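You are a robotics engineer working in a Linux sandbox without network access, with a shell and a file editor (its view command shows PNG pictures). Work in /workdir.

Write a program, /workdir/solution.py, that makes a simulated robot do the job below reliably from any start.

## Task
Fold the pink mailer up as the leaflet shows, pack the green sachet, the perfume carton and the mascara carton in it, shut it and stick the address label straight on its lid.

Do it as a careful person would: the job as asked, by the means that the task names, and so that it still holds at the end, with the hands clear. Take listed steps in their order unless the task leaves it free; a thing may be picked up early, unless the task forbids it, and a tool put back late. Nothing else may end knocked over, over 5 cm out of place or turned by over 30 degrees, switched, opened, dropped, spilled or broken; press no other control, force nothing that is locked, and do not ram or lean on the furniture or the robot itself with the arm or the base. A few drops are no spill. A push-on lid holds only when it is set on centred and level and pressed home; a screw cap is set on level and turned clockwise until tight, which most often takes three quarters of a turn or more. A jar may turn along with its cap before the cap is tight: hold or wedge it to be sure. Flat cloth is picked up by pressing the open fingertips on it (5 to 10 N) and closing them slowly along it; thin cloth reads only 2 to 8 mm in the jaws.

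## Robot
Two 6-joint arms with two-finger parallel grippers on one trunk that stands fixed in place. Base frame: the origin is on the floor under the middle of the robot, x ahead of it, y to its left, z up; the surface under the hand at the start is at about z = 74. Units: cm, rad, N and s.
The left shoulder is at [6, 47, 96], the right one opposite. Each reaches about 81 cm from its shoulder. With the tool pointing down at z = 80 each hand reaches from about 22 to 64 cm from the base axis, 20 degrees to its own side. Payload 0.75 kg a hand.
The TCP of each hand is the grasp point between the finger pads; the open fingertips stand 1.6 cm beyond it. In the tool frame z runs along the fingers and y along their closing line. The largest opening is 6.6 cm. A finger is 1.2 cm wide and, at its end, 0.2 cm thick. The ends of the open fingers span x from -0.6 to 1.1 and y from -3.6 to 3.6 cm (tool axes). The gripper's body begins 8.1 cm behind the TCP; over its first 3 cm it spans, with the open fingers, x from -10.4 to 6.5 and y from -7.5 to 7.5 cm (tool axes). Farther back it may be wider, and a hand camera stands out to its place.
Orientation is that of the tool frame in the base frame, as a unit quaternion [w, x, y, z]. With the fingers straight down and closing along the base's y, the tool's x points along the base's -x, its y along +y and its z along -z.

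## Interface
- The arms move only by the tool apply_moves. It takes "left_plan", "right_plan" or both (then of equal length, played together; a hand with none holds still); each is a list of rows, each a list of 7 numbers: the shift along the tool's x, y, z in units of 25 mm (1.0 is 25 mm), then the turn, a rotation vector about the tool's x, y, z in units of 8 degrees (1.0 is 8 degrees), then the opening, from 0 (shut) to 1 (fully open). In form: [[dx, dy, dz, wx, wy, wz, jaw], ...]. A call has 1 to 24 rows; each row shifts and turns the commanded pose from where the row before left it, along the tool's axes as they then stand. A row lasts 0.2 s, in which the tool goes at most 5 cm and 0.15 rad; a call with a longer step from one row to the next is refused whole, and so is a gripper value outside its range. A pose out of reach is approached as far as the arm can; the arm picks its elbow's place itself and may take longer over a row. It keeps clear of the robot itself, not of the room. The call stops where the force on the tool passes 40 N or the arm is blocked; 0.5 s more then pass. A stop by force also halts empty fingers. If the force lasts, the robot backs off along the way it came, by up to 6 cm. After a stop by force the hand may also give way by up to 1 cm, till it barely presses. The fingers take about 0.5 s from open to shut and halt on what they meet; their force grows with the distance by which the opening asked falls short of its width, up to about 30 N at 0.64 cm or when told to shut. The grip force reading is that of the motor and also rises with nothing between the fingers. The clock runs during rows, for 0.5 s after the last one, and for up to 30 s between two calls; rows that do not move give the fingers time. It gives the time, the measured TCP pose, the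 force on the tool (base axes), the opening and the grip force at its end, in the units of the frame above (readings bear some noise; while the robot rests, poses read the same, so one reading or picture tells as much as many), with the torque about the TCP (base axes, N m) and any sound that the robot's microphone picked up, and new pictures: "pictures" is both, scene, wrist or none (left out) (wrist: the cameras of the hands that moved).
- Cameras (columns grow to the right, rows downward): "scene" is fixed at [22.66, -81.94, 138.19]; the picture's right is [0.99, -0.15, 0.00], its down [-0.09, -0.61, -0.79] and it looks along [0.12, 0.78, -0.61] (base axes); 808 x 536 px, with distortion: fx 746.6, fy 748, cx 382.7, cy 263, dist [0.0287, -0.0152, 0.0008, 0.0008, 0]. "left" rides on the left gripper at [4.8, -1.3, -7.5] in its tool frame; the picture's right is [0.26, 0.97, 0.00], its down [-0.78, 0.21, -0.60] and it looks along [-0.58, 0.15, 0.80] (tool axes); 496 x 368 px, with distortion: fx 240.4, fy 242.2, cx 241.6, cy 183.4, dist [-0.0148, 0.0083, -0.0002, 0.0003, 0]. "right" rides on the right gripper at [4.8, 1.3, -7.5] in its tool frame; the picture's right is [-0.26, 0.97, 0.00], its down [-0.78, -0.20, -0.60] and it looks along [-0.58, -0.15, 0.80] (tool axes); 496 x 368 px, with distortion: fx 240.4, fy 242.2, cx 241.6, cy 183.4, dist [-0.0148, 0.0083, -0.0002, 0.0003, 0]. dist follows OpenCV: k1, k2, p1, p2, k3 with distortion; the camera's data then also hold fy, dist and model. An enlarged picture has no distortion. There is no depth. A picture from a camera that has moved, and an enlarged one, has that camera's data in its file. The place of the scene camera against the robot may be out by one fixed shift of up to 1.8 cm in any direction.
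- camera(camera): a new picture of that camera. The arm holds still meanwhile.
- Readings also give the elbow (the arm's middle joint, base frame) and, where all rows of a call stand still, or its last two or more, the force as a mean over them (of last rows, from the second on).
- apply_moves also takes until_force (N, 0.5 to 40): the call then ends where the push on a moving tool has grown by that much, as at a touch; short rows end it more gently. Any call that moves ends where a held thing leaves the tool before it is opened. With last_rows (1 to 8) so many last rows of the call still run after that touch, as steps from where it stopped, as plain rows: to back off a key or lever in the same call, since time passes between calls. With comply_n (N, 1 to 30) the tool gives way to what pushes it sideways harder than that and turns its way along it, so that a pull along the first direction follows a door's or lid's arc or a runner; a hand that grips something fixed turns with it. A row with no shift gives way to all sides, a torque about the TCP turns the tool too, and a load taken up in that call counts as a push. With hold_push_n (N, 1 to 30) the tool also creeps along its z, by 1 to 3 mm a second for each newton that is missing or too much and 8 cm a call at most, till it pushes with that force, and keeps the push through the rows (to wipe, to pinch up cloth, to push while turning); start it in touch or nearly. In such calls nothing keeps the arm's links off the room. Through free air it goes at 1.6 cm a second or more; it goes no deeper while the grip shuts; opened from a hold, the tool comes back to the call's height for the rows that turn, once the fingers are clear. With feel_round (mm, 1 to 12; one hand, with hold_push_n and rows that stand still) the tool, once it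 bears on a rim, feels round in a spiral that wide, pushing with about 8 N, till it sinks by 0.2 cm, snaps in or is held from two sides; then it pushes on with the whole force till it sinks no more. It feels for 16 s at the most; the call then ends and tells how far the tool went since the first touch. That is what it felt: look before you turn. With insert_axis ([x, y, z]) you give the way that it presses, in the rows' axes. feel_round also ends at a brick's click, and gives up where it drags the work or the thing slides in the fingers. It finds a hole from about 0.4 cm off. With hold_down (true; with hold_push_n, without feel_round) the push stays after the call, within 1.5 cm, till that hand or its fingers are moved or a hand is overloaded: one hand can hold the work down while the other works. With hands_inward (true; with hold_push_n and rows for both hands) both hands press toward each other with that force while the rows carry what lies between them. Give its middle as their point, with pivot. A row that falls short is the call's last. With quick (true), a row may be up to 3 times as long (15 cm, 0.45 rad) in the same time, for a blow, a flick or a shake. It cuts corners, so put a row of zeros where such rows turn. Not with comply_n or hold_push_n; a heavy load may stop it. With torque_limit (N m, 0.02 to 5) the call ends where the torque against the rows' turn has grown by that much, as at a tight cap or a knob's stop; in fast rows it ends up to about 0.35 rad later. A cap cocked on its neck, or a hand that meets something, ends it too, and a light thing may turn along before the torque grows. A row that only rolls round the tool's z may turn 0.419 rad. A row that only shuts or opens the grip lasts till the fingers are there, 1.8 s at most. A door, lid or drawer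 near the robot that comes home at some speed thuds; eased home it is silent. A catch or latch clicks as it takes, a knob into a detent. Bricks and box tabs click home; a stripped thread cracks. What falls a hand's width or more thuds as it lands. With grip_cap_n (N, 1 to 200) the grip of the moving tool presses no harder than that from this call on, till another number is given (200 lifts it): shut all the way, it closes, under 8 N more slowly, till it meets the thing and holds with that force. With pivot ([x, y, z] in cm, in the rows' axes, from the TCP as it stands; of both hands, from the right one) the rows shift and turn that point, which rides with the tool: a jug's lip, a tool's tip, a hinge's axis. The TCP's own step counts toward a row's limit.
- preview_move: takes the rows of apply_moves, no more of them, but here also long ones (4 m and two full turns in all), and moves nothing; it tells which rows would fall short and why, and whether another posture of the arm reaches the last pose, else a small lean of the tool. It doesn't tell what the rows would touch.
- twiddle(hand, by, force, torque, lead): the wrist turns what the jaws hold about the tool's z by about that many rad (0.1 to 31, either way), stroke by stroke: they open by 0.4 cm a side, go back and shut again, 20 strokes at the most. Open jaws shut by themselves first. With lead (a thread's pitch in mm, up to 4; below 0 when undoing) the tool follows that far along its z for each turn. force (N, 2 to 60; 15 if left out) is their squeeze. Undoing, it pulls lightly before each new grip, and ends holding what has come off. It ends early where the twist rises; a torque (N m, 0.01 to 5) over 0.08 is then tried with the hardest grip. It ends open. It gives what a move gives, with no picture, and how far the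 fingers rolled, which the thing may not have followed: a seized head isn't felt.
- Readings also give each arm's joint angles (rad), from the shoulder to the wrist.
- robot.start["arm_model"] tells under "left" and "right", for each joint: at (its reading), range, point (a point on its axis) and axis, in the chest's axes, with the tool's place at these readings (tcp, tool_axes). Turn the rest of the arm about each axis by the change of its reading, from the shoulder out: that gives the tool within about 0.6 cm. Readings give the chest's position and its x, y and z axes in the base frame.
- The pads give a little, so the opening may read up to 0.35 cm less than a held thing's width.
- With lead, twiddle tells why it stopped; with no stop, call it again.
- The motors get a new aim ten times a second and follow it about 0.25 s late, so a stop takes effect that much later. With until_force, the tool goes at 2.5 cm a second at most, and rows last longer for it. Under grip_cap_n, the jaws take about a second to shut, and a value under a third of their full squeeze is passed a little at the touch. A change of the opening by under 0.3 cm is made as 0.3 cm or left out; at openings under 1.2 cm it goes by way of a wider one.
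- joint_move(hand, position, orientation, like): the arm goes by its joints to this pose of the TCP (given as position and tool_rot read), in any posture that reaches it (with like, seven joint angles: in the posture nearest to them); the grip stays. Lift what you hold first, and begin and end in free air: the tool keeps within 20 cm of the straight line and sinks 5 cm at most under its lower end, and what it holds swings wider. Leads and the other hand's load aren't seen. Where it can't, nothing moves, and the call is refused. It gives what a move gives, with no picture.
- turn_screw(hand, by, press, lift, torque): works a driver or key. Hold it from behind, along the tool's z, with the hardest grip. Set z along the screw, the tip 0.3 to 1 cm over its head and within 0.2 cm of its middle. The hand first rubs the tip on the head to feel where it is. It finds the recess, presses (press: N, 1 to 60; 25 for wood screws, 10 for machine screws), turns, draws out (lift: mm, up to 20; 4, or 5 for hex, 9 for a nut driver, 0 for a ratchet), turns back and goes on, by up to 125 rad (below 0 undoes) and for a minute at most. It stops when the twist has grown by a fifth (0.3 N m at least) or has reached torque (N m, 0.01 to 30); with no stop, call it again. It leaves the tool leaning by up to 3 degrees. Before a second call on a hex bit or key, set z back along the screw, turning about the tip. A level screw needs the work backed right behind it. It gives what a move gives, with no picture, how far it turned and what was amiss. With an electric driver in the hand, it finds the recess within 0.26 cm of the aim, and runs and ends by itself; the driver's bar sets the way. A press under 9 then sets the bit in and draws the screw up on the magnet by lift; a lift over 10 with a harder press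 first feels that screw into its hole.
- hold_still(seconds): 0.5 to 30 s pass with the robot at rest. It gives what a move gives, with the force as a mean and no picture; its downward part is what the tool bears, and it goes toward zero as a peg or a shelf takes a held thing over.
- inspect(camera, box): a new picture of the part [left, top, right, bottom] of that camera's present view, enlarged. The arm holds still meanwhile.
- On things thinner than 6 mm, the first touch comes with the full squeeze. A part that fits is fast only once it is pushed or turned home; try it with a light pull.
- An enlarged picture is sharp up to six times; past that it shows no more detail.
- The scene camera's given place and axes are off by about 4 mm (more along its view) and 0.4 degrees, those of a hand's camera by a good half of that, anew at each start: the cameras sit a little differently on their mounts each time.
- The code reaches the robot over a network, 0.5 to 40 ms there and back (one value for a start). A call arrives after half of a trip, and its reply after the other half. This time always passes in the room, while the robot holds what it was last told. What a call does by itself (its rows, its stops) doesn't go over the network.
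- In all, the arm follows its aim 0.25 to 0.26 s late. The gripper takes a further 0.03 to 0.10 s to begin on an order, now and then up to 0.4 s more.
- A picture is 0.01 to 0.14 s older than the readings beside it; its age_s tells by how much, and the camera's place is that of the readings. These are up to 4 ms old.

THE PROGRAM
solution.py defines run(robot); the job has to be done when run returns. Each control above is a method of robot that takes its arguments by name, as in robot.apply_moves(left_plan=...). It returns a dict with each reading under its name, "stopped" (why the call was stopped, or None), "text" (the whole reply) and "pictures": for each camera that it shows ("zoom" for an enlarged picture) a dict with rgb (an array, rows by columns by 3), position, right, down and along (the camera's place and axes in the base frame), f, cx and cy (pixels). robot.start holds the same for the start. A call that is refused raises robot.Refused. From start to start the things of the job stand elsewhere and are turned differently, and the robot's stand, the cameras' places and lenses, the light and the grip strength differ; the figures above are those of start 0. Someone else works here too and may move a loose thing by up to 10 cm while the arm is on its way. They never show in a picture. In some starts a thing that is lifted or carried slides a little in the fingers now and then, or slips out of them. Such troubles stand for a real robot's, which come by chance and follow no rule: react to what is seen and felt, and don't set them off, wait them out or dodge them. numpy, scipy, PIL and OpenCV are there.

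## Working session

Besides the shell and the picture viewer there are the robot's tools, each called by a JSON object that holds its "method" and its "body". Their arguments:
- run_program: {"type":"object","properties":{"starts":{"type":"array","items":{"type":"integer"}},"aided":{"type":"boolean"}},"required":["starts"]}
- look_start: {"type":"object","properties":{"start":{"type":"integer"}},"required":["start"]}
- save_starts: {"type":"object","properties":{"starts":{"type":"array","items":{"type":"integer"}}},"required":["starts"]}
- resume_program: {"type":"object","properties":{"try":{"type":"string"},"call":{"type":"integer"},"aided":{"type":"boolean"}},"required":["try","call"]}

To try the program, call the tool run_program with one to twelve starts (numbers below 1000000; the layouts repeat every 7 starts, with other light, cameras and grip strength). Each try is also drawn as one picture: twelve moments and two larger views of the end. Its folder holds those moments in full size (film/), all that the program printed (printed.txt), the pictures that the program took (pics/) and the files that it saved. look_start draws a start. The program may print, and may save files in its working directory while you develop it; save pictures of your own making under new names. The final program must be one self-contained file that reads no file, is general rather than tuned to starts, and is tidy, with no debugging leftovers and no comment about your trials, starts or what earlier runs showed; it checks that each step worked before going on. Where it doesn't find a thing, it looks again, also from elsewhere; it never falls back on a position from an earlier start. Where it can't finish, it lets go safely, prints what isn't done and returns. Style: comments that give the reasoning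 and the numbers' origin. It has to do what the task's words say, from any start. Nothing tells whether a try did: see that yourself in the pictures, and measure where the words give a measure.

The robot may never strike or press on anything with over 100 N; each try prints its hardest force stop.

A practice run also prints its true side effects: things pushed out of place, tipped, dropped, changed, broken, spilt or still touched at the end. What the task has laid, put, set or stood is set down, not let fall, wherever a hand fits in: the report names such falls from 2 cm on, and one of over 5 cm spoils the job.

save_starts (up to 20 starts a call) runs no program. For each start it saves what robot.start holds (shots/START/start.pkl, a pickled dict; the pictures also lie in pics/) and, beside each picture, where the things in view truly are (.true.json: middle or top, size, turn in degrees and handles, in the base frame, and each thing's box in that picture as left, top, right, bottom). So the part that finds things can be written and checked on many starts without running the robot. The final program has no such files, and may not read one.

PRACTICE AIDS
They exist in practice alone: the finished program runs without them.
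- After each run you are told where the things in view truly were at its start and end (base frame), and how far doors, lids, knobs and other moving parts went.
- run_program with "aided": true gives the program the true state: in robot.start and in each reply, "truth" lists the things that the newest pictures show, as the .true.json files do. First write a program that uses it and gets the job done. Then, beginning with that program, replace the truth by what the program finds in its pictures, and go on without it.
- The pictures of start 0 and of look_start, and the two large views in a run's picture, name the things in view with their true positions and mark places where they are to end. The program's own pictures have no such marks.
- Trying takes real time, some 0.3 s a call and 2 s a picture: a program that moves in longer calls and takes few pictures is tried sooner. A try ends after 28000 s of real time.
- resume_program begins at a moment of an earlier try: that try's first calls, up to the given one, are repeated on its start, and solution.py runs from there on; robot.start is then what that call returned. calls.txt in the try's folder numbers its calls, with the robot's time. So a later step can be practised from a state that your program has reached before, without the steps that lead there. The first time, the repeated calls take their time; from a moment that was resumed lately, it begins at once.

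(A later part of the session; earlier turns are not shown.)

```bash
cd /workdir/dev; cat p5_rig.py p6_fold.py d_dev.py s1.py s2.py mk.sh
```

```text
class Blocked(Exception):
    """The robot stopped a move before its end."""


# A waypoint in the base frame: the place midway between the fingertips, the tool's axes, the opening,
# the push wanted on the surroundings (N), and the most the tips may travel in a row on the way there.
Way = namedtuple("Way", "tip R jaw push step")


class Rig:
    """Moves the true fingertips along waypoints, through the estimated errors of the arms."""

    def __init__(self, robot):
        self.robot, self.last, self.belief = robot, robot.start, Belief()
        self.command, self.q, self.lag, self.way, self.rows = {}, {}, {}, {}, {}
        for hand in HANDS:
            self.resync(hand, 1.0)

    def resync(self, hand, jaw):
        """Take the measured pose as the commanded one, as the robot does after a stop."""
        self.command[hand] = read_pose(self.last, hand)
        self.q[hand], self.lag[hand], self.rows[hand] = read_joints(self.last, hand), np.zeros(6), []
        self.way[hand] = Way(*self.pose(hand), jaw, np.zeros(3), 1)

    def pose(self, hand):
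        p, R = true_chain(hand, read_joints(self.last, hand), self.belief.x)[:2]
        return p + R @ TIP, R

    def frame(self):
        x, y, yaw = self.belief.x[:3]
        return vec(x, y, TABLE), rz(yaw)

    def at(self, hand, place, lean, jaw, finger=0, push=(0, 0, 0), step=4.0, frame=None):
        """A waypoint in the mailer's frame, mirrored so that one description serves both hands.

        place and push are (toward the lid, toward this hand's side, up from the table). lean is
        (azimuth, tilt, roll) as for tool(), the azimuth counted from the lid's direction toward the
        other hand's side. finger 1 or -1 puts that finger's tip at the place; with roll 90, finger 1
        is the lower one."""
        origin, B = frame or self.frame()
        s = SIDE[hand]
        mirror = np.diag([1, s, 1])
        R = B @ mirror @ (tool(*lean) if isinstance(lean, tuple) else lean) @ mirror
        tip = origin + B @ (vec(*place) * (1, s, 1)) - R[:, 1] * s * finger * HALF_OPEN * jaw
        return Way(tip, R, jaw, B @ (vec(*push) * (1, s, 1)), step)

    def motor_angles(self, hand, tip, R):
        """The joint readings at which the true fingertips are at this pose."""
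        e = self.belief.x[ARM[hand]]
        B, S = rotv(e[9:12]), SHOULDER[hand]
        q = joints(hand, S + (tip - R @ TIP - S - e[6:9]) @ B, B.T @ R)
        if q is None:
            raise Blocked(f"the {hand} hand cannot reach {tip.round(1)}")
        q -= e[:6]
        q[[3, 5]] = np.clip(q[[3, 5]], -WRIST_RANGE, WRIST_RANGE)
        return q

    def add_row(self, hand, tip, R, jaw, push):
        q = self.motor_angles(hand, tip, R)
        # Friction leaves each joint behind its command by LAG, and a push bends it by torque / STIFFNESS.
        self.lag[hand] = np.clip(self.lag[hand] + 2 * (q - self.q[hand]), -LAG, LAG)
        self.q[hand] = q
        points, axes = chain(hand, q)[2:]
        goal = chain(hand, q + self.lag[hand] - SAG + np.cross(axes, (tip - points) / 100) @ push / STIFFNESS)[:2]
        p, A = self.command[hand]
        parts = int(max(norm(goal[0] - p) / 4.9, norm(logr(A.T @ goal[1])) / 0.148)) + 1
        shift, turn = (goal[0] - p) / parts, logr(A.T @ goal[1]) / parts
        for i in range(parts):
            self.rows[hand].append([*map(float, shift @ A @ rotv(turn * i) / 2.5), *map(float, deg(turn) / 8), float(jaw)])
        self.command[hand] = goal

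    def queue(self, hand, path):
        """The tips go in straight lines. The tool turns as the joints would, which keeps the wrist in its range."""
        for b in path:
            a = self.way[hand]
            start, end = self.motor_angles(hand, a.tip, a.R), self.motor_angles(hand, b.tip, b.R)

            def axes(t):
                return true_chain(hand, start + (end - start) * t, self.belief.x)[1]

            turn = max(6 * norm(logr(axes(t / 6).T @ axes((t + 1) / 6))) for t in range(6))
            count = int(max(norm(b.tip - a.tip) / b.step, turn / 0.135, abs(end - start).max() / 0.25, norm(b.push - a.push) / 8) - 1e-6) + 1
            for t in np.arange(1, count + 1) / count:
                tip, jaw, push = (u + (v - u) * t for u, v in ((a.tip, b.tip), (a.jaw, b.jaw), (a.push, b.push)))
                self.add_row(hand, tip, axes(t), np.clip(jaw, 0, 1), push)
            self.way[hand] = b

    def plan(self, ways):
        """Queue {hand: waypoints}; the hands set out together, after all that was queued before."""
        for hand, path in ways.items():
            self.queue(hand, path)
        self.pause(0)

    def pause(self, rows):
        length = max(map(len, self.rows.values())) + rows
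        for hand in HANDS:
            self.rows[hand] += [[0] * 6 + [float(self.way[hand].jaw)]] * (length - len(self.rows[hand]))

    def call(self, name, **arguments):
        reply = getattr(self.robot, name)(**arguments)
        self.last = {**self.last, "pictures": {}, **reply}
        return reply

    def play(self, pictures=None, chunk=24, **options):
        """Send the queued rows. A picture is up to 0.14 s older than its readings, so a still row precedes it."""
        self.pause(1 if pictures else 0)
        rows, self.rows = self.rows, {hand: [] for hand in HANDS}
        count = len(rows["left"])
        for i in range(0, count, chunk):
            if pictures and i + chunk >= count:
                options["pictures"] = pictures
            reply = self.call("apply_moves", **{hand + "_plan": rows[hand][i:i + chunk] for hand in HANDS}, **options)
            if reply["stopped"] or "out of reach" in reply["text"]:
                for hand in HANDS:
                    self.resync(hand, rows[hand][i][6])
                raise Blocked(reply["stopped"] or "a pose was out of reach")

    def views(self):
        return [View(picture, *((name, read_joints(self.last, name)) if name in HANDS else ()))
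                for name, picture in self.last["pictures"].items()]


BENCH = vec(38.5, 1.0, 0.0)     # x, y, yaw at which both arms reach every panel and clear the stand
OTHER = {"left": "right", "right": "left"}
ramp = np.interp


def both(rig, *place, **options):
    return {hand: [rig.at(hand, *place, **options)] for hand in HANDS}


def press(rig, hand, place, lean, force, jaw=0, above=3.0):
    """Waypoints that bring a hand down on the card, to hold it to the table."""
    return [rig.at(hand, (*place, above), lean, jaw), rig.at(hand, (*place, 0.7), lean, jaw, step=2),
            rig.at(hand, (*place, 0.3), lean, jaw, push=(0, 0, -force), step=1)]


def rise(rig, hand, height):
    way = rig.way[hand]
    return [way._replace(tip=way.tip + UP * z, push=np.zeros(3), step=step) for z, step in ((1, 1), (height, 3))]


def swing(hinge, radius, angle, behind=0.0):
    """Distance out and height of a point on a panel raised by angle, or behind its outer face."""
    c, s = np.cos(rad(angle)), np.sin(rad(angle))
    return hinge + radius * c + behind * s, HALF + radius * s - behind * c


def square_up(rig):
    lean, place = (90, 25, 90), (3, 13)
    start = rig.belief.x[:3].copy()
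    rig.plan({hand: press(rig, hand, place, (90 + SIDE[hand] * deg(start[2]), 25, 90), 14) for hand in HANDS})
    steps = int(max(norm((BENCH - start)[:2]), 13 * abs(start[2] - BENCH[2])) / 1.5) + 1
    for t in np.arange(1, steps + 1) / steps:
        x, y, yaw = start + (BENCH - start) * t
        for hand in HANDS:
            way = rig.way[hand]
            tip = rig.at(hand, (*place, 0.3), lean, 0, frame=(vec(x, y, TABLE), rz(yaw))).tip
            drag = 6 * (tip - way.tip) / norm(tip - way.tip)
            rig.queue(hand, [way._replace(tip=tip, push=drag - 14 * UP, step=2)])
    rig.pause(2)
    rig.plan({hand: rise(rig, hand, 5) for hand in HANDS})
    rig.expect(pose=BENCH)
    rig.look()


def pry_push(angle, force):
    return force * ramp(angle, (0, 3, 6, 20, 30, 45), (0.8, 0.8, 1, 1, 0.85, 0.65)), ramp(angle, (0, 10, 20, 45), (1, 1, -1, -2))


def pry_pair(rig, name, u, hinge, length, lean, force, top=45):
    edge = hinge + length
    rig.plan(both(rig, (u, edge + 1, 4), lean, 1, 1))
    rig.look()
    rig.plan(both(rig, (u, edge + 1, 0.4), lean, 1, 1, step=2))
    rig.plan(both(rig, (u, edge + 0.6, 0.05), lean, 1, 1, push=(0, 0, -4), step=1))
    rig.plan(both(rig, (u, edge, 0.05), lean, 1, 1, push=(0, -0.75 * force, -3), step=0.3))
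    rig.pause(1)
    for angle in (3, 6, 9, 12, 16, 20, 30, top):
        v, z = swing(hinge, length, angle)
        inward, up = pry_push(angle, force)
        rig.plan(both(rig, (u, v, z - HALF), lean, 1, 1, push=(0, -inward, up), step=0.5))
    rig.play()
    rig.plan(both(rig, (u, v + 1.5, z + 1.5), lean, 1, 1, step=1.5))
    rig.expect(**{name: 20})
    rig.look()


FRONT_LEAN = (0, 5, -90)


def pry_front(rig, force=13):
    hand, holder, v, hold = "left", "right", 3, (90, 42, 90)
    rig.plan({hand: [rig.at(hand, (-6, 6, 10), FRONT_LEAN, 1), rig.at(hand, (-12.7, v, 4), FRONT_LEAN, 1, -1)],
              holder: [rig.at(holder, (3.5, 9, 6), hold, 0)]})
    rig.plan({holder: [rig.at(holder, (3.5, -v, 4), hold, 0)]})
    rig.look()
    rig.plan({hand: [rig.at(hand, (-12.7, v, 0.4), FRONT_LEAN, 1, -1, step=2),
                     rig.at(hand, (-12.4, v, 0.05), FRONT_LEAN, 1, -1, push=(0, 0, -2), step=1)],
              holder: press(rig, holder, (3.5, -v), hold, 14)[1:]})
    for angle in (-1, 2, 4, 6, 9, 12, 16, 20, 26, 33):
        out, z = swing(5.66, 6.24, max(angle, 0))
        inward, up = pry_push(min(angle, 20), force) if angle > 0 else (0.85 * force, -2)
        rig.plan({hand: [rig.at(hand, (-out, v, max(z - HALF, 0.05)), FRONT_LEAN, 1, -1, push=(inward, 0, up), step=0.4)],
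                  holder: [rig.at(holder, (3.5, -v, 0.3), hold, 0, push=(3 - inward, 0, -16))]})
        rig.pause(angle < 0)
    rig.play()
    rig.plan({hand: [rig.at(hand, (-12.3, v, 5), FRONT_LEAN, 1, -1, step=1.5)], holder: rise(rig, holder, 3)})
    rig.expect(front=6)
    rig.look()


def raise_back(rig):
    hand, holder, hold, spot, radius = "left", "right", (10, 45, -90), (-2, -3), 10.8
    u = 5.66 + radius

    def lean(angle):
        bend, skew = ramp(angle, (0, 40, 95, 146), (34, 26, 0, -20)), ramp(angle, (0, 40, 95), (-3, 10, 26))
        return ry(-rad(angle)) @ rx(rad(bend)) @ rz(-rad(skew)) @ tool(90, 90, 270)

    def at(angle, jaw=1, push=None, step=1.8):
        out, z = swing(5.66, radius, angle, HALF)
        if push is None:
            push = (-3 * np.sin(rad(angle)), -2, 3 * np.cos(rad(angle)))
        return rig.at(hand, (out, 8.2, z), lean(angle), jaw, -1, push=push, step=step)

    rig.plan({hand: [rig.at(hand, (u, 15, 12), (90, 40, 130), 1), rig.at(hand, (u, 16, 9), lean(0), 1, -1),
                     rig.at(hand, (u, 14.5, 0.6), lean(0), 1, -1, step=2)],
              holder: rise(rig, holder, 4) + [rig.at(holder, (0, 3, 8), (10, 25, -90), 0)] + press(rig, holder, spot, hold, 20)})
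    rig.plan({hand: [rig.at(hand, (u, v, 0.05), lean(0), 1, -1, push=(0, -inward, -2), step=0.9) for v, inward in ((13.5, 0), (8.4, 3))]})
    rig.pause(1)
    for angles in ((6, 15, 25, 40), (60, 80, 100, 115)):
        rig.plan({hand: [at(a) for a in angles]})
        rig.expect(back=angles[-1])
        rig.play()
        rig.need("back", angles[-1] - 22)
    rig.plan({hand: [at(115, jaw) for jaw in (0.75, 0.5, 0.25, 0)]})
    rig.pause(2)
    rig.plan({hand: [at(115, 0, (-2, 0, -10))]})
    rig.play()
    rig.plan({holder: [rise(rig, holder, 1)[0], rig.at(holder, (-4.5, -1, 2.5), (10, 42, -90), 0), rig.at(holder, (-4.5, 20, 5), (10, 38, -90), 0)]})
    rig.play()
    for angles, force in (((125, 138), 10), ((147,), 13)):
        rig.plan({hand: [at(a, 0, (-2, 0, -force), 1) for a in angles]})
        rig.expect(back=angles[-1])
        rig.play()
    rig.look()
    rig.call("hold_still", seconds=6)
    rig.plan({hand: [at(a, 0, (0, 0, -force)) for a, force in ((130, 10), (110, 8), (95, 5), (84, 0))]})
    rig.expect(back=84, wing=0)
    rig.play()
    out, z = swing(5.66, radius, 84)
    rig.plan({hand: [rig.at(hand, (out, 8.2, z), lean(84), 0.6)]})
    rig.pause(2)
    rig.plan({hand: [rig.at(hand, (out, 16, z + 3.5), lean(84), 0.6)]})
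    rig.look()

SHORT={n:(n[0].upper() if n[0] in 'lr' and ' ' in n else '')+{'front':'F','back':'B','lid':'Lid','flap':'Flap','outer':'o','top':'t','inner':'i','front ear':'fe','back ear':'be','wing':'w','floor':''}[n.split(' ',1)[1] if ' ' in n else n] for n in NAMES}
def fmt(v): return ' '.join(f'{a:.1f}' for a in v)
def angles(st): return ' '.join(f'{SHORT[n]}={deg(st[5+i]):.0f}' for i,n in enumerate(NAMES) if i and abs(deg(st[5+i]))>1.5)
class Dev(Rig):
    """aided harness: truth for the mailer, vision for the arms, resumable"""
    verbose=True
    def __init__(s,robot):
        s.n=0; s.hist=[]; s.true=np.zeros(22); s.shift=np.zeros(3); s.memo={}
        super().__init__(robot)
        if robot.start['clock']>0:
            best=None
            for f in sorted(glob.glob('/workdir/runs/*/hist2.pkl'))[-40:]:
                for e in pickle.load(open(f,'rb')):
                    d=abs(e[0]-robot.start['clock'])*.1+np.abs(np.array(e[1])-robot.start['left_position']).sum()+np.abs(np.array(e[2])-robot.start['right_position']).sum()
                    if best is None or d<=best[0]: best=(d,e)
            d=pickle.loads(best[1][3]); print('resume',round(best[0],2),best[1][4])
            s.belief.x,s.belief.cov=d.pop('x'),d.pop('cov'); s.way={h:Way(*w) for h,w in d.pop('way').items()}; s.__dict__.update(d)
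        s.upd()
    def upd(s):
        if 'truth' in s.last: s.true=truth_state(s.last['truth'],s.true)
    def mark(s,name):
        d=dict(x=s.belief.x,cov=s.belief.cov,way={h:tuple(w) for h,w in s.way.items()},**{k:getattr(s,k) for k in('command','q','lag','true','shift','memo','n')})
        s.hist.append((s.last['clock'],s.last['left_position'],s.last['right_position'],pickle.dumps(d),name)); pickle.dump(s.hist,open('hist2.pkl','wb'))
        print('== mark',name,'call',s.n,'t',s.last['clock'])
    def call(s,name,**k):
        r=super().call(name,**k); s.n+=1; s.upd()
        if r.get('pictures'): pickle.dump({**{k:v for k,v in s.last.items() if k!='arm_model'},'x':s.belief.x.copy(),'cov':s.belief.cov.copy(),'true':s.true.copy(),'shift':s.shift},open(f'pic{s.n:03d}.pkl','wb'))
        extra=[l for l in r['text'].split('\n') if any(w in l for w in('short','stopped','sound','click','heard'))]
        if extra: print('  !!',extra)
        if s.verbose and name=='apply_moves':
            o,B=s.frame(); line=f"{s.n} {s.last['clock']:.1f}"
            for h in HANDS:
                if np.abs(np.array(k[h+'_plan'])[:,:6]).sum()>0: line+=f" {h[0]} {fmt((s.pose(h)[0]-o)@B*vec(1,SIDE[h],1))} F {' '.join('%.0f'%f for f in s.last[h+'_wrist_force']@B*vec(1,SIDE[h],1))} w{s.last[h+'_grip_width']:.1f};"
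            m=[t for t in s.last.get('truth',[]) if t['name']=='pink mailer']
            print(line,angles(s.true),'|',fmt(s.true[:3]*vec(1,1,57.3)),*[f"z{t['centre'][2]} t{t['tilt']}" for t in m if t['tilt'] or t['centre'][2]>74.2])
        return r
    log=[]
    def play(s,*a,**k):
        super().play(*a,**k)
        for h in HANDS:
            q=read_joints(s.last,h); s.log.append((s.n,h,joints(h,*s.command[h],q),q,s.last[h+'_wrist_force'],s.last[h+'_ft_torque'],tuple(s.way[h]),s.pose(h)[0],s.q[h].copy()))
        pickle.dump(s.log,open('log.pkl','wb'))
    def sync(s):
        s.belief.x[BOX]=s.true; s.belief.x[:3]+=s.shift
    def start(s):
        B=s.belief; V=s.views()
        for v in V:
            if v.hand: B.sight_fingers(v)
        B.x[:3]=B.locate_flat(V)[1]
        B.x,B.cov=B.fit(V,None,[B.swivel(v,B.x,9 if v.hand else 2) for v in V],(1.5,1.2,1,.8,.6,.4,.3,.2,.2))
        for place,lean in (((4,13,16),(90,15,90)),((4,12,14),(90,60,170))):
            s.plan({h:[s.at(h,place,lean,1,frame=(s.frame()[0],np.eye(3)))] for h in HANDS}); s.play('wrist'); V=s.views()
            B.x,B.cov=B.fit(V,None,[B.swivel(v,B.x,4) for v in V])
        s.shift=B.x[:3]-s.true[:3]; print('shift',s.shift)
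    def ang(s,n): return deg(s.true[5+INDEX[n]])
    def expect(s,pose=None,**k): pass
    pics='both'
    def look(s):
        s.play(s.pics); s.sync()
    def need(s,n,lo):
        if s.ang(n)<lo: s.play('both'); print('FAILED',n,s.ang(n),lo); raise SystemExit
    def steps(s,*L):
        for name,f in L:
            if name in s.memo: continue
            try: f()
            except SystemExit: return
            s.memo[name]=1; s.mark(name)
def square(b):
    for i in range(3):
        if norm((b.belief.x[:3]-BENCH)*(1,1,20))>.8: square_up(b)
def run(robot):
    b=Dev(robot)
    b.steps(('cal',b.start),('square',lambda:square(b)),('front1',lambda:pry_front(b)),
      ('wings',lambda:pry_pair(b,'wing',17.6,8.18,5.37,ry(-rad(10))@tool(90,25,90),12)),('back',lambda:raise_back(b)))
def run(robot):
    b=Dev(robot); P=b.play; b.play=lambda *a,**k:P(*a,chunk=2 if b.n>5 else 24,**k); b.pics=None
    b.steps(('cal',b.start),('square',lambda:square(b)),('front1',lambda:pry_front(b)))
#!/bin/bash
# dev build: parts + aided harness + script
cd /workdir/dev; cat p1_motion.py p2_model.py p3_view.py p4_belief.py p5_rig.py p6_fold.py d_truth.py d_dev.py > ../solution.py
echo "OFFLINE=False; VAR=int(os.getcwd().split('start')[-1])" >> ../solution.py; cat "$@" >> ../solution.py
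```

```bash
cd /workdir/dev; cat p3_view.py p4_belief.py d_truth.py
```

```text
PINK = 0.17         # log(R B / G^2) is about 0.33 on the card and 0 or less on table, block and goods


class View:
    """One picture with its camera, and the colour maps that the fitting reads."""

    def __init__(self, picture, hand=None, q=None):
        self.hand, self.q, self.spread = hand, q, SHOT_SPREAD * (1 if hand else 0.2)
        self.rgb = picture["rgb"]
        self.eye = np.array(picture["position"], float)
        self.axes = Rotation.from_matrix(np.array([picture[k] for k in ("right", "down", "along")]).T).as_matrix()
        self.given = self.eye, self.axes
        self.focal = vec(picture["f"], picture.get("fy", picture["f"]))
        self.centre = vec(picture["cx"], picture["cy"])
        self.dist = np.array(picture.get("dist", np.zeros(5)), float)
        smooth = cv2.GaussianBlur(self.rgb.astype(np.float32), (0, 0), 0.7)
        log = np.log(smooth + 8)
        self.colour = np.dstack([log[..., 0] - 2 * log[..., 1] + log[..., 2], log.mean(2)])
        self.pink = cv2.GaussianBlur(self.colour[..., 0], (0, 0), 0.8) > PINK
        # The robot is black. Opening keeps the card's own dark cut edges, which are thin, out of its mask.
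        dark = (smooth.max(2) < 62) | ((smooth.max(2) < 85) & ~self.pink)
        self.robot = cv2.morphologyEx(dark.astype(np.uint8), cv2.MORPH_OPEN, np.ones((7, 7), np.uint8))
        self.pink &= self.robot == 0
        self.evidence = ((2.0 * self.pink - 1) * (self.robot == 0)).astype(np.float32)
        self.maps = np.dstack([self.colour, self.pink, self.robot]).astype(np.float32)

    def project(self, points):
        """Pixels and depths of base-frame points."""
        c = (points - self.eye) @ self.axes
        x = c[..., :2] / np.maximum(c[..., 2:], 0.2)
        r2 = np.minimum((x * x).sum(-1, keepdims=True), 2.0)
        k1, k2, p1, p2 = self.dist[:4]
        x = x * (1 + k1 * r2 + k2 * r2 * r2 + 2 * np.clip(x, -2, 2) @ vec(p2, p1)[:, None]) + vec(p2, p1) * r2
        return x * self.focal + self.centre, c[..., 2]

    def rays(self, pixels):
        K = np.array([[self.focal[0], 0, self.centre[0]], [0, self.focal[1], self.centre[1]], [0, 0, 1]])
        x = cv2.undistortPoints(np.asarray(pixels, float).reshape(-1, 1, 2), K, self.dist).reshape(-1, 2)
        return np.c_[x, np.ones(len(x))] @ self.axes.T

    def on_level(self, pixels, z):
        d = self.rays(pixels)
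        return self.eye + d * ((z - self.eye[2]) / d[:, 2])[:, None]

    def sample(self, pixels, maps=None):
        p = pixels.astype(np.float32)
        return cv2.remap(self.maps if maps is None else maps, p[..., 0], p[..., 1], cv2.INTER_LINEAR, borderMode=cv2.BORDER_REPLICATE)

    def inside(self, pixels, margin=3):
        h, w = self.rgb.shape[:2]
        return (pixels > margin).all(-1) & (pixels < vec(w - 1 - margin, h - 1 - margin)).all(-1)


def rims_seen(view, state, R, t, panels=None):
    """The rim points of the faces turned to the camera: number, place, pixel, picture normal, and how
    many pixels a centimetre's shift along each base axis moves them along that normal."""
    bent = np.abs(np.r_[9, state[6:]]) > 0.45       # a crease that is nearly flat shows no edge
    keep = bent[RIM_CREASE]
    k = np.nonzero(keep if panels is None else keep & panels[RIM_PANEL])[0]
    i = RIM_PANEL[k]
    normal = R[i, :, 2]
    P = np.einsum("nij,nj->ni", R[i], RIM_POINT[k]) + t[i]
    facing = ((view.eye - P) * normal).sum(1)
    P += normal * (np.sign(facing) * HALF)[:, None]
    pixel, depth = view.project(P)
    ok = (depth > 2) & view.inside(pixel) & (np.abs(facing) > 0.1 * norm(view.eye - P, axis=1))
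    ok[ok] = ~hidden(R, t, view.eye, P[ok], i[ok])
    k, i, normal, P, pixel, depth = (x[ok] for x in (k, i, normal, P, pixel, depth))
    out = np.einsum("nij,nj->ni", R[i], RIM_OUT[k])
    plane = np.cross(np.cross(normal, out), P - view.eye)
    plane *= np.sign((plane * out).sum(1))[:, None]
    n = (plane @ view.axes)[:, :2]
    size = norm(n, axis=1)[:, None]
    return k, P, pixel, n / size, plane / size * (view.focal[0] / depth)[:, None]


def find_edges(view, pixel, n, reach):
    """For each rim point the offset along n of the likeliest edge with pink on its inner side (nan: none)."""
    span = int(min(reach.max(), 40)) + 6
    steps = np.arange(-span, span + 1.0)
    line = pixel[:, None] + steps[:, None] * n[:, None]
    across = n[:, None, ::-1] * vec(1, -1)
    seen = sum(view.sample(line + a * across) for a in (-1.5, 0, 1.5)) / 3
    change = seen[:, 2:, :2] - seen[:, :-2, :2]
    strength = np.hypot(np.minimum(change[..., 0], 0) * 1.3, change[..., 1])
    a, b, c = strength[:, 1:-3], strength[:, 2:-2], strength[:, 3:-1]
    steps = steps[3:-3]
    good = (b > a) & (b >= c) & (b > 0.045) & (seen[:, :-6, 2] > 0.6) & (seen[:, 6:, 3] < 0.3)
    good &= (np.abs(steps) < reach[:, None]) & view.inside(line[:, 3:-3])
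    merit = np.where(good, np.minimum(b, 0.15) * np.exp(-1.5 * (steps / reach[:, None]) ** 2), 0)
    rows, best = np.arange(len(pixel)), merit.argmax(1)
    a, b, c = a[rows, best], b[rows, best], c[rows, best]
    offset = steps[best] + 0.5 * (a - c) / np.minimum(a - 2 * b + c, -1e-6)
    return np.where(merit[rows, best] > 0, offset, np.nan), seen[:, span, 3] > 0.3


# What is estimated: the mailer's state, the scene camera's offset, and for each arm six joint
# offsets, its mount on the stand and its camera's mount on the gripper.
BOX, SCENE = slice(0, 22), slice(22, 28)
ARM = {"left": slice(28, 46), "right": slice(46, 64)}
SIZE = 64
ARM_SPREAD = np.r_[rad([1.0, 0.4, 0.4, 3, 3, 3]), 0.7, 0.4, 0.3, rad([0.35, 0.35, 0.1]), [0.2] * 3, rad([0.15] * 3)]
SCENE_SPREAD = np.r_[[1.2] * 3, rad([0.4] * 3)]
SHOT_SPREAD = np.r_[[0.06] * 3, rad([0.12] * 3)]    # noise of the readings that place one picture
# Outline of the left hand's open fingertips as its camera sees them (the right hand's is its mirror image).
FINGER_OUTLINE = np.array([[[1.38, 4.27, -0.97], [0.83, 3.22, 1.65], [-0.19, 3.22, 1.65], [-0.78, 3.24, -0.97]],
                           [[-1.06, -3.58, -0.97], [-0.2, -3.35, 1.65], [0.86, -3.36, 1.65], [1.38, -4.47, -0.97]]])


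def true_chain(hand, q, x):
    """chain() with the arm's estimated errors."""
    e = x[ARM[hand]]
    p, R, points, axes = chain(hand, q + e[:6])
    B, S = rotv(e[9:12]), SHOULDER[hand]
    return S + e[6:9] + B @ (p - S), B @ R, S + e[6:9] + (points - S) @ B.T, axes @ B.T


def aim(view, x, jitter=np.zeros(6)):
    """Put the view's camera where the estimate x has it; gives how its shift and turn depend on x."""
    J = np.zeros((6, SIZE))
    if view.hand is None:
        eye, axes = view.given[0] + x[SCENE][:3], rotv(x[SCENE][3:]) @ view.given[1]
        J[:, SCENE] = np.eye(6)
    else:
        p0, R0 = chain(view.hand, view.q)[:2]
        p, R, points, spin = true_chain(view.hand, view.q, x)
        mount = x[ARM[view.hand]][12:]
        eye = p + R @ ((view.given[0] - p0) @ R0 + mount[:3])
        axes = R @ rotv(mount[3:]) @ R0.T @ view.given[1]
        I, O = np.eye(3), np.zeros((3, 3))
        J[:, ARM[view.hand]] = np.block([[np.cross(spin, eye - points).T, I, np.cross(I, eye - points[0]).T, R, O],
                                         [spin.T, O, I, O, R]])
    view.eye, view.axes = eye + jitter[:3], rotv(jitter[3:]) @ axes
    return J


def solve_robustly(J, r, sigma, tolerance, info, pull):
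    """A least-squares step that heeds the prior (info, pull) and discounts residuals beyond the tolerance."""
    step = np.zeros(len(pull))
    for _ in range(4):
        w = 1 / (sigma ** 2 * (1 + ((r - J @ step) / tolerance) ** 2) ** 2)
        H = J.T @ (J * w[:, None]) + info
        step = np.linalg.solve(H, J.T @ (w * r) + info @ pull)
    return step, H


class Belief:
    """Mean and covariance of all that is estimated, updated from the card's edges in the pictures."""

    def __init__(self):
        self.x = np.zeros(SIZE)
        flat = np.r_[10, 10, 1, 0.01, 1e-4, 1e-4, [1e-3] * 16]
        self.cov = np.diag(np.r_[flat, SCENE_SPREAD, ARM_SPREAD, ARM_SPREAD] ** 2)

    def sight_fingers(self, view):
        """The open fingertips show how the camera sits on the gripper."""
        a, b = FINGER_OUTLINE[:, :-1].reshape(-1, 1, 3), FINGER_OUTLINE[:, 1:].reshape(-1, 1, 3)
        mirror = vec(1, SIDE[view.hand], 1)
        points = (a + (b - a) * np.linspace(0.2, 0.8, 6)[:, None]).reshape(-1, 3) * mirror
        along = np.repeat((b - a)[:, 0], 6, 0) * mirror
        grey = cv2.GaussianBlur(view.rgb.astype(np.float32).mean(2), (0, 0), 1.0)
        info, x = np.linalg.inv(self.cov), self.x.copy()
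        mount = slice(ARM[view.hand].stop - 6, ARM[view.hand].stop)
        for reach in (16, 10, 5, 3):
            aim(view, x)
            p, R = true_chain(view.hand, view.q, x)[:2]
            P = p + points @ R.T
            pixel, depth = view.project(P)
            plane = np.cross(P - view.eye, along @ R.T) * SIDE[view.hand]
            n = (plane @ view.axes)[:, :2]
            size = norm(n, axis=1)[:, None]
            g = plane / size * (view.focal[0] / depth)[:, None]
            steps = np.arange(-reach, reach + 0.1, 0.25)
            seen = view.sample(pixel[:, None] + steps[:, None] * (n / size)[:, None], grey)
            rise = seen[:, 8:] - seen[:, :-8]
            ok = rise.max(1) > 12
            J = np.zeros((ok.sum(), SIZE))
            J[:, mount] = -np.c_[g @ R, np.cross(P - view.eye, g) @ R][ok]
            step, H = solve_robustly(J, steps[4:-4][rise.argmax(1)][ok], 2.0, reach, info, self.x - x)
            x += step
        self.x, self.cov = x, np.linalg.inv(H)

    def fit(self, views, guess=None, jitters=None, reaches=(0.8, 0.6, 0.4, 0.3, 0.2, 0.2)):
        """Gauss-Newton on the rims from the guess on; reaches (cm) is how far each round looks for an edge."""
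        total = SIZE + 6 * len(views)
        info = np.diag(np.r_[np.zeros(SIZE), np.concatenate([v.spread for v in views]) ** -2.0])
        info[:SIZE, :SIZE] = np.linalg.inv(self.cov)
        prior = np.r_[self.x, np.zeros(total - SIZE)]
        x = prior.copy()
        if guess is not None:
            x[:SIZE] = guess
        if jitters is not None:
            x[SIZE:] = np.ravel(jitters)
        for reach in reaches:
            R, t = placed(x[BOX])
            spin, pivot = np.einsum("nij,nj->ni", R, AXIS)[1:], (np.einsum("nij,nj->ni", R, HINGE) + t)[1:]
            rows = []
            for number, view in enumerate(views):
                own = slice(SIZE + 6 * number, SIZE + 6 * number + 6)
                camera = aim(view, x[:SIZE], x[own])
                k, P, pixel, n, g = rims_seen(view, x[BOX], R, t)
                if len(k) == 0:
                    continue
                scale = view.focal[0] / norm(P - view.eye, axis=1)
                span = np.clip(reach * scale, 2.5, 30)
                offset = find_edges(view, pixel, n, span)[0]
                ok = ~np.isnan(offset)
                k, P, g, scale, span, offset = (a[ok] for a in (k, P, g, scale, span, offset))
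                J = np.zeros((len(k), total))
                J[:, own] = -np.c_[g, np.cross(P - view.eye, g)]
                J[:, :SIZE] = J[:, own] @ camera
                turn = np.cross(P - t[0], g)
                J[:, :6] = np.c_[g[:, :2], turn[:, 2], g[:, 2], turn[:, :2]]
                J[:, 6:22] = (np.cross(P, g) @ spin.T - g @ np.cross(spin, pivot).T) * CARRIES[1:, RIM_PANEL[k]].T
                # Neighbouring points share their errors, so each counts as several times less sure than it is.
                rows.append((J, offset, np.hypot(1.2, 0.08 * scale) * np.where(RIM_CREASE[k] > 0, 2, 1), 0.6 * span))
            if not rows:
                return self.x, self.cov
            step, H = solve_robustly(*(np.concatenate(column) for column in zip(*rows)), info, prior - x)
            x += step
        return x[:SIZE], np.linalg.inv(H)[:SIZE, :SIZE]

    def swivel(self, view, x, limit=9):
        """The turn of a camera that best lays the model's outline on the pink region."""
        aim(view, x)
        P, _, n = rims_seen(view, x[BOX], *placed(x[BOX]))[1:4]
        evidence = cv2.GaussianBlur(view.evidence, (0, 0), 3)
        start, best = view.axes, (0, np.zeros(3))
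        if len(P) > 10:
            for turn in rad(list(product(np.arange(-limit, limit + 1), np.arange(-limit, limit + 1), (-6, -3, 0, 3, 6)))):
                view.axes = start @ rotv(turn)
                pixel = view.project(P)[0]
                inner, outer = view.sample(np.array([pixel - 4 * n, pixel + 4 * n]), evidence)
                best = max(best, ((inner - outer)[view.inside(pixel)].sum(), start @ turn), key=lambda b: b[0])
        return np.r_[0, 0, 0, best[1]]

    def locate_flat(self, views):
        """Place and yaw of the flat blank: its shape is slid over the pink seen on the table's plane."""
        cell = 0.5
        xs, ys = np.arange(-10, 90, cell), np.arange(-55, 55, cell)
        grid = np.dstack([*np.meshgrid(xs, ys), np.full((len(ys), len(xs)), TABLE + 2 * HALF)])
        evidence = 0
        for view in views:
            aim(view, self.x)
            pixel, depth = view.project(grid)
            evidence = evidence + view.sample(pixel, view.evidence) * (view.inside(pixel) & (depth > 2))
        best = (-np.inf,)
        for yaw in rad(np.arange(-180, 180, 3)):
            shape = np.zeros((129, 129), np.float32)
            for outline in OUTLINE:
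                cv2.fillPoly(shape, [np.round(((outline @ rz(yaw).T)[:, :2] / cell + 64) * 16).astype(np.int32)], 1, shift=4)
            _, score, _, (i, j) = cv2.minMaxLoc(cv2.filter2D(evidence.astype(np.float32), -1, shape, borderType=cv2.BORDER_CONSTANT))
            best = max(best, (score, xs[i], ys[j], yaw))
        return best[0] * cell ** 2, vec(*best[1:])

import pickle,glob,os,time
np.set_printoptions(precision=2, suppress=True, linewidth=170)
TN={'front wall':'front','back wall':'back','lid':'lid','tuck flap':'flap'}
for h in HANDS: TN.update({h+' outer wall':h+' outer',h+' wall top':h+' top',h+' inner wall':h+' inner',h+' front ear':h+' front ear',h+' back ear':h+' back ear',h+' lid wing':h+' wing'})
def truth_state(T,st=None):
    st=np.zeros(22) if st is None else st.copy()
    D={t['name']:t for t in T}
    for n,t in D.items():
        if n[12:] in TN: st[5+INDEX[TN[n[12:]]]]=rad(t['now'])
        elif 'now' in t: print('unknown',n)
    if 'pink mailer' in D:
        m=D['pink mailer']; st[:4]=*m['centre'][:2],rad(m['yaw']+90),0
        A=[np.zeros(2)];B=[m['centre'][:2]]
        R,t=placed(np.r_[0,0,0,0,0,0,st[6:]])
        for n,x in D.items():
            if n[12:] in TN:
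                i=INDEX[TN[n[12:]]]
                if 'ear' in n or 'wing' in n: continue
                A.append((R[i]@HINGE[i]+t[i])[:2]);B.append(x['pivot'][:2])
        if len(A)>4 and m['tilt']<1:
            A=np.array(A)@[1,1j];B=np.array(B)@[1,1j]
            y=np.angle(((B-B.mean())*np.conj(A-A.mean())).sum()); c=B.mean()-np.exp(1j*y)*A.mean(); st[:3]=c.real,c.imag,y
    return st
```

```bash
cd /workdir/dev; cat sim.py e6.py mont.py; cat v0.py
```

```text
"""offline check: python dev/sim.py script.py [layout] ; prints reach, singularity and clearances of every play()"""
import sys,json,glob
for f in ('p1_motion','p2_model','p3_view','p4_belief','p5_rig','p6_fold','d_truth','d_dev'): exec(compile(open(f'/workdir/dev/{f}.py').read(),f,'exec'))
def boxes(jaw):
    B={'rail':((-3.6,-7.5,-10.3),(2.5,7.5,-7.5)),'cube':((2.5,-2.4,-9.2),(6.2,2.4,-6.8)),'brkt':((-11.5,-2.5,-14),(-6.5,2.5,-9.5)),'arm':((-6.5,-1.5,-15),(-3,1.5,-12)),'motor':((-3.3,-3.3,-22),(3.3,3.3,-10))}
    for s in(1,-1):
        for z0,z1,hx,y in((-1.5,-.3,1.15,1.25),(-2.8,-1.5,1.5,1.75),(-4,-2.8,1.9,2.15),(-7.5,-4,2.5,2.5)):
            a,b=sorted((s*(3.3*jaw+.2),s*(3.3*jaw+y))); B[f'fin{s}{z0}']=((.2-hx,a,z0),(.2+hx,b,z1))
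    return B
def cloud(lo,hi,d=1.0): return np.array(list(product(*[np.linspace(a,b,max(2,int((b-a)/d)+1)) for a,b in zip(lo,hi)])))
def sdf(P,lo,hi):
    q=np.abs(P-(vec(*lo)+hi)/2)-(vec(*hi)-lo)/2; return (norm(np.maximum(q,0),axis=1)+np.minimum(q.max(1),0)).min()
GRID=[]
for o,(n,off) in zip(OUTLINE,SIDES):
    g=cloud(o.min(0),o.max(0),.6); g=g[(g@n.T>=off-.02).all(1)]; GRID.append(np.r_[np.unique(g,axis=0),o])
OBS={'stand':cloud((10,-50,80),(17.5,50,83.3),2),'block':cloud((26,-40,76.4),(54,-26.5,76.4),2),'cartons':cloud((29,-39,78.1),(44,-28,78.1),1.5),'sachet':cloud((45,-37,76),(51,-29,82.4),1.5),'feeder':cloud((31,32,74),(54,46,81.5),2),'leaflet':cloud((66,-20,74),(66,20,74),2)}
class Fake:
    class Refused(Exception): pass
    def __init__(s): s.start=pickle.load(open('/workdir/shots/2/start.pkl','rb'))
class Sim(Dev):
    def __init__(s,robot):
        super().__init__(robot); s.track={h:[] for h in HANDS}; s.t=0; s.true[:3]=[float(a) for a in (sys.argv[2].split(',') if len(sys.argv)>2 else (36,2,0))]; s.true[2]=rad(s.true[2]); s.sync()
    def start(s):
        s.plan({h:[s.at(h,(4,12,14),(90,60,170),1,frame=(s.frame()[0],np.eye(3)))] for h in HANDS}); s.play()
    def mark(s,n): print('==',n,'t %.0f'%s.t)
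    def add_row(s,h,tip,R,jaw,push):
        super().add_row(h,tip,R,jaw,push); s.track[h]+=[(tip,R,jaw,s.q[h])]*(len(s.rows[h])-len(s.track[h]))
    def pause(s,n):
        super().pause(n)
        for h in HANDS: w=s.way[h]; s.track[h]+=[(w.tip,w.R,w.jaw,s.q[h])]*(len(s.rows[h])-len(s.track[h]))
    def call(s,*a,**k): return {'stopped':None,'text':''}
    def play(s,*a,**k):
        n=len(s.rows['left']); s.t+=n*.2+.5*np.ceil(n/24); R,t=placed(s.true); before=getattr(s,'shape',s.true.copy()); s.shape=s.true.copy()
        out={}
        def note(key,d,i):
            if d<out.get(key,(9,))[0]: out[key]=(d,i)
        for i in sorted(set(list(range(0,n,2))+[n-1])) if n else []:
            for h in HANDS:
                tip,A,jaw,q=s.track[h][i]; p=tip-A@TIP; Bx=boxes(jaw); loc=lambda P:(P-p)@A
                note(h[0]+' q5',abs(q[4])*3,i); note(h[0]+' reach',60-norm(p-HAND*A[:,2]-SHOULDER[h])-1,i); note(h[0]+' q46',(3.03-max(abs(q[3]),abs(q[5])))*6,i)
                if i: note(h[0]+' qdot',3-10*abs(q-s.track[h][i-1][3]).max()+1,i)
                o=HANDS[h=='left']; t2,A2,j2,_=s.track[o][i]; other=np.concatenate([cloud(*b,2) for b in boxes(j2).values()])@A2.T+t2-A2@TIP
                for nm,(lo,hi) in Bx.items():
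                    nm=nm[:3] if nm[:3]=='fin' else nm
                    note(f'{h[0]} {nm}-table',(cloud(lo,hi,99)@A.T+p)[:,2].min()-74+(.6 if nm=='fin' else 0),i)
                    if h=='left': note(f'l {nm}-other',sdf(loc(other),lo,hi),i)
                    for on,P in OBS.items(): note(f'{h[0]} {nm}-{on}',sdf(loc(P),lo,hi),i)
                    if i==n-1 or s.whole:
                        for j in range(17):
                            if abs(R[j,2,2])<.999 or t[j,2]>75: note(f'{h[0]} {nm}-{SHORT[NAMES[j]]}',sdf(loc(GRID[j]@R[j].T+t[j]),lo,hi)-.15,i)
        fr=sys._getframe(1); fr=fr.f_back if fr.f_code.co_name=='look' else fr
        print(f'{fr.f_code.co_name}:{fr.f_lineno} rows {n}',' '.join(f'[{k} {d:.1f}@{i}]' for k,(d,i) in out.items() if d<0.8))
        s.rows={h:[] for h in HANDS}; s.track={h:[] for h in HANDS}
    whole=False
    def expect(s,pose=None,**k):
        for n,a in k.items():
            n=n.replace('_',' ')
            for m in ([n] if n in INDEX else [h+' '+n for h in HANDS]): s.true[5+INDEX[m]]=rad(a)
        if pose is not None: s.true[:3]=pose
Dev=Sim; OFFLINE=True; VAR=int(os.environ.get("V",2))
exec(compile(open(sys.argv[1]).read(),'script','exec')); run(Fake())
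def front(b):
    h='left';o='right'; v=3; L=6.24; W=(0,12,-90); H=(90,35,90); F={9:13}.get(VAR,10)
    b.plan({h:[b.at(h,(-4,8,10),(45,10,0),1),b.at(h,(-12.9,v,4),W,1,-1)],o:[b.at(o,(4,-v,5),H,0)]}); b.play(); b.sync()
    b.plan({h:[b.at(h,(-12.9,v,.4),W,1,-1,step=2),b.at(h,(-12.5,v,.05),W,1,-1,push=(0,0,-2),step=1)],o:press(b,o,(4,-v),H,14)[1:]})
    b.plan({h:[b.at(h,(-11.9,v,.05),W,1,-1,push=(F,0,-2),step=.3)],o:[b.at(o,(4,-v,.3),H,0,push=(-F+3,0,-14))]}); b.pause(1); b.play()
    for aa in((2,4,6,9,12),(16,20),(30,),(40,48)):
        for a in rad(aa):
            f,up=pry_force(deg(a),F)
            b.plan({h:[b.at(h,(-5.66-L*np.cos(a),v,L*np.sin(a)),W,1,-1,push=(f,0,up),step=.5)],o:[b.at(o,(4,-v,.3),H,0,push=(-f+3,0,-16))]})
        b.play()
    b.plan({h:[b.at(h,(-12,v,5),W,1,-1,step=1.5)],o:rise(b,o,2)}); b.expect(F=16); b.play('both'); b.sync(); b.mark('front1')
    r=b.ang('front'); v=4; m=min(1.7,L*np.sin(rad(r))-.1)
    if r<3: return
    b.plan({h:[b.at(h,(-5.66-L*np.cos(rad(r))-1,v,4.5),W,1,-1),b.at(h,(-5.66-L*np.cos(rad(r))-.8,v,L*np.sin(rad(r))-m),W,1,-1,step=2)],o:[b.at(o,(3,6,2.5),H,0)]+press(b,o,(3,6),H,14)[1:]}); b.play()
    for aa in((r,r+5,r+10,r+15),(45,60),(75,)):
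        for a in rad(aa):
            mm=I(deg(a),(35,60),(m,1.7))
            b.plan({h:[b.at(h,(-5.66-L*np.cos(a)+.21*mm-.15*np.sin(a),v,L*np.sin(a)-mm),W,1,-1,push=(4,0,1),step=.7)],o:[b.at(o,(3,6,.3),H,0,push=(-3,0,-14))]})
        b.expect(F=aa[-1]); b.play()
    def go(aa,step=1,f=4):
        for a in aa: b.plan({h:[wall_at(b,h,-1,4.5,v,a,W,jaw=I(a,(115,150),(1,.3)),off=.2,step=step,finger=-1,push=f*vec(np.sin(rad(a)),0,np.cos(rad(a))))]})
    for aa in((90,105),(120,135),(150,160),(170,)):
        go(aa); b.expect(F=aa[-1]); b.play('both' if aa[-1]==170 else None)
    go((150,120,90,70),3,0); b.expect(F=85); b.play('both'); b.mark('front2')
def back(b):
    h='left';o='right'; H=(10,38,-90)
    pry(b,18.4,8.18,5.37,((3,6,9,12,16,20),(30,),(40,48)),(85,25,90),{23:12}.get(VAR,9)); b.mark('wings'); b.expect(Lw=20,Rw=20)
    if not OFFLINE and b.ang('left wing')<5: return
    u=14.6; s=u-5.66; lean=lambda a:(90,I(a,(0,40),(56,64)),90-.9*a)
    b.plan({h:[b.at(h,(u,16,4),lean(0),1,1),b.at(h,(u,14,.5),lean(0),1,1,step=2),b.at(h,(u,9.7,.1),lean(0),1,1,step=1.2)],o:[b.way[o]._replace(tip=b.way[o].tip+(0,0,3))]+[b.at(o,(5,8,8),(40,10,0),0),b.at(o,(0,5,8),(10,15,-90),0)]+press(b,o,(-4.3,4),H,14)}); b.play()
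    for aa in((8,16,25),(40,55),(70,80)):
        b.plan({h:[wall_at(b,h,1,s,9.7,a,lean(a),off=0,step=1.5) for a in aa]}); b.expect(B=aa[-1]); b.play()
    b.plan({h:[wall_at(b,h,1,s,9.7,a,lean(a),off=0,step=3) for a in (55,22)]+[wall_at(b,h,1,s,16,22,lean(22),off=0,step=3)]}); b.expect(B=33); b.play('both'); b.sync(); b.mark('back1')
    r=max(b.ang('back'),25); lean=lambda a:(I(a,(30,90),(100,92)),I(a,(30,100,140),(66,64,55)),90-min(a,90))
    b.plan({h:[wall_at(b,h,1,4.6,16,r,lean(r),off=1),wall_at(b,h,1,4.6,7.3,r,lean(r),off=1,step=1.5)]}); b.play()
    def go(aa,step=1):
        for a in aa: b.plan({h:[wall_at(b,h,1,4.6,7.3,a,lean(a),off=I(a,(100,160),(.2,.55)),step=step)]})
    for aa in((r+10,60,75),(90,105),(115,123)):
        go(aa); b.expect(B=aa[-1]); b.play()
    b.plan({o:[rise(b,o,1)[0],b.at(o,(-6,5,2),H,0),b.at(o,(-6,18,6),(10,25,-90),0)]}); b.play('both')
    for aa in((140,150),(160,)):
        go(aa); b.expect(B=aa[-1]); b.play('both' if aa[-1]==160 else None)
    go((140,120,90,70),2); b.expect(B=80); b.play('both'); b.mark('back2')
def run(robot):
    b=Dev(robot); b.start(); b.mark('cal')
    {2:front,9:front,16:back,23:back}[int(os.environ.get('V',VAR))](b)
import sys,cv2,numpy as np,glob
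# usage: mont.py cols width files...
cols=int(sys.argv[1]); W=int(sys.argv[2]); ims=[]
for f in sys.argv[3:]:
    i=cv2.imread(f); h=int(i.shape[0]*W/i.shape[1]); i=cv2.resize(i,(W,h),interpolation=cv2.INTER_AREA)
    cv2.putText(i,f.split('/')[-1][:-4],(3,12),0,0.4,(0,255,255),1); ims.append(i)
rows=[]
for k in range(0,len(ims),cols):
    r=ims[k:k+cols]; H=max(i.shape[0] for i in r)
    r=[np.pad(i,((0,H-i.shape[0]),(0,0),(0,0))) for i in r]; r+= [np.zeros((H,W,3),np.uint8)]*(cols-len(r)); rows.append(np.hstack(r))
cv2.imwrite('/workdir/dev/m.png',np.vstack(rows))
import sys,glob,json,pickle,time
exec(open('/workdir/dev/p1_motion.py').read()); exec(open('/workdir/dev/p2_model.py').read())
np.set_printoptions(precision=2, suppress=True, linewidth=170)
def loadpic(f):
    d=json.load(open(f.replace('.png','.json'))); d={k:np.array(v) if isinstance(v,list) else v for k,v in d.items()}
    d['rgb']=cv2.imread(f)[:,:,::-1].copy(); return d
exec(open('/workdir/dev/p3_view.py').read()); exec(open('/workdir/dev/p4_belief.py').read())
TN={'front wall':'front','back wall':'back','lid':'lid','tuck flap':'flap'}
for h in HANDS: TN.update({h+' outer wall':h+' outer',h+' wall top':h+' top',h+' inner wall':h+' inner',h+' front ear':h+' front ear',h+' back ear':h+' back ear',h+' lid wing':h+' wing'})
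def truth_state(T,st=None):
    st=np.zeros(22) if st is None else st.copy()
    D={t['name']:t for t in T}
    for n,t in D.items():
        if n[12:] in TN: st[5+INDEX[TN[n[12:]]]]=rad(t['now'])
        elif 'now' in t: print('unknown',n)
    if 'pink mailer' in D:
        m=D['pink mailer']; st[:4]=*m['centre'][:2],rad(m['yaw']+90),0
        A=[np.zeros(2)];B=[m['centre'][:2]]
        R,t=placed(np.r_[0,0,0,0,0,0,st[6:]])
        for n,x in D.items():
            if n[12:] in TN:
                i=INDEX[TN[n[12:]]]
                if 'ear' in n or 'wing' in n: continue
                A.append((R[i]@HINGE[i]+t[i])[:2]);B.append(x['pivot'][:2])
        if len(A)>4 and m['tilt']<1:
            A=np.array(A)@[1,1j];B=np.array(B)@[1,1j]
            y=np.angle(((B-B.mean())*np.conj(A-A.mean())).sum()); c=B.mean()-np.exp(1j*y)*A.mean(); st[:3]=c.real,c.imag,y
    return st
def draw(view,state,z=2,off=True):
    im=cv2.resize(view.rgb[:,:,::-1],None,fx=z,fy=z,interpolation=cv2.INTER_CUBIC)
    R,t=placed(state); k,P,px,n,g=rims_seen(view,state,R,t)
    if len(k)==0: return im
    o,occ=find_edges(view,px,n,np.full(len(k),3.0))
    for p,oo,c in zip(px,o,occ):
        cv2.circle(im,tuple(np.round(((p+.5)*z-.5)*8).astype(int)),10,(255,128,0) if c else (0,0,255) if np.isnan(oo) else (0,255,0),-1,cv2.LINE_AA,3)
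    return im
def pnp(view,state,pos=1.5,ang=0.07):
    """free camera; returns residual info"""
    e0,A0=view.eye.copy(),view.axes.copy(); R,t=placed(state)
    # coarse: rotate camera to maximise silhouette agreement
    best=None
    k,P,px,n,g=rims_seen(view,state,R,t); out=np.einsum('nij,nj->ni',R[RIM_PANEL[k]],RIM_OUT[k])
    m=cv2.GaussianBlur((view.pink*2.-1).astype(np.float32)*(view.robot==0),(0,0),3)
    for a in np.arange(-7,7.1,1):
      for b in np.arange(-7,7.1,1):
        for c in np.arange(-6,6.1,3):
            view.axes=A0@rotv(rad([a,b,c])); p,_=view.project(P); ok=view.inside(p)
            s=((view.sample((p-4*n)[None],m)-view.sample((p+4*n)[None],m))[0]*ok).sum()
            if best is None or s>best[0]: best=(s,view.axes)
    view.axes=best[1]
    W=np.diag([1/pos**2]*3+[1/ang**2]*3)
    for reach in (12,10,8,6,4,3,2.5,2.5,2.5):
        k,P,px,n,g=rims_seen(view,state,R,t)
        o,occ=find_edges(view,px,n,np.full(len(k),float(reach))); ok=~np.isnan(o)
        J=-np.c_[g,np.cross(P-view.eye,g)][ok]; r=o[ok]; d=np.zeros(6)
        x=np.r_[view.eye-e0,logr(view.axes@A0.T)]
        for it in range(4):
            w=1/(1+((r-J@d)/(reach/4))**2)
            H=J.T@(J*w[:,None])+W; d=np.linalg.solve(H,J.T@(w*r)-W@x)
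        view.eye=view.eye+d[:3]; view.axes=rotv(d[3:])@view.axes
    return dict(k=k[ok],r=r-J@d,g=g[ok],n=ok.sum(),N=(~occ).sum(),cov=np.linalg.inv(H),e0=e0,A0=A0)

def views_of(r,names=('scene','left','right')):
    return [View(p,*((c,read_joints(r,c)) if c in HANDS else ())) for c,p in r['pictures'].items() if c in names]
```

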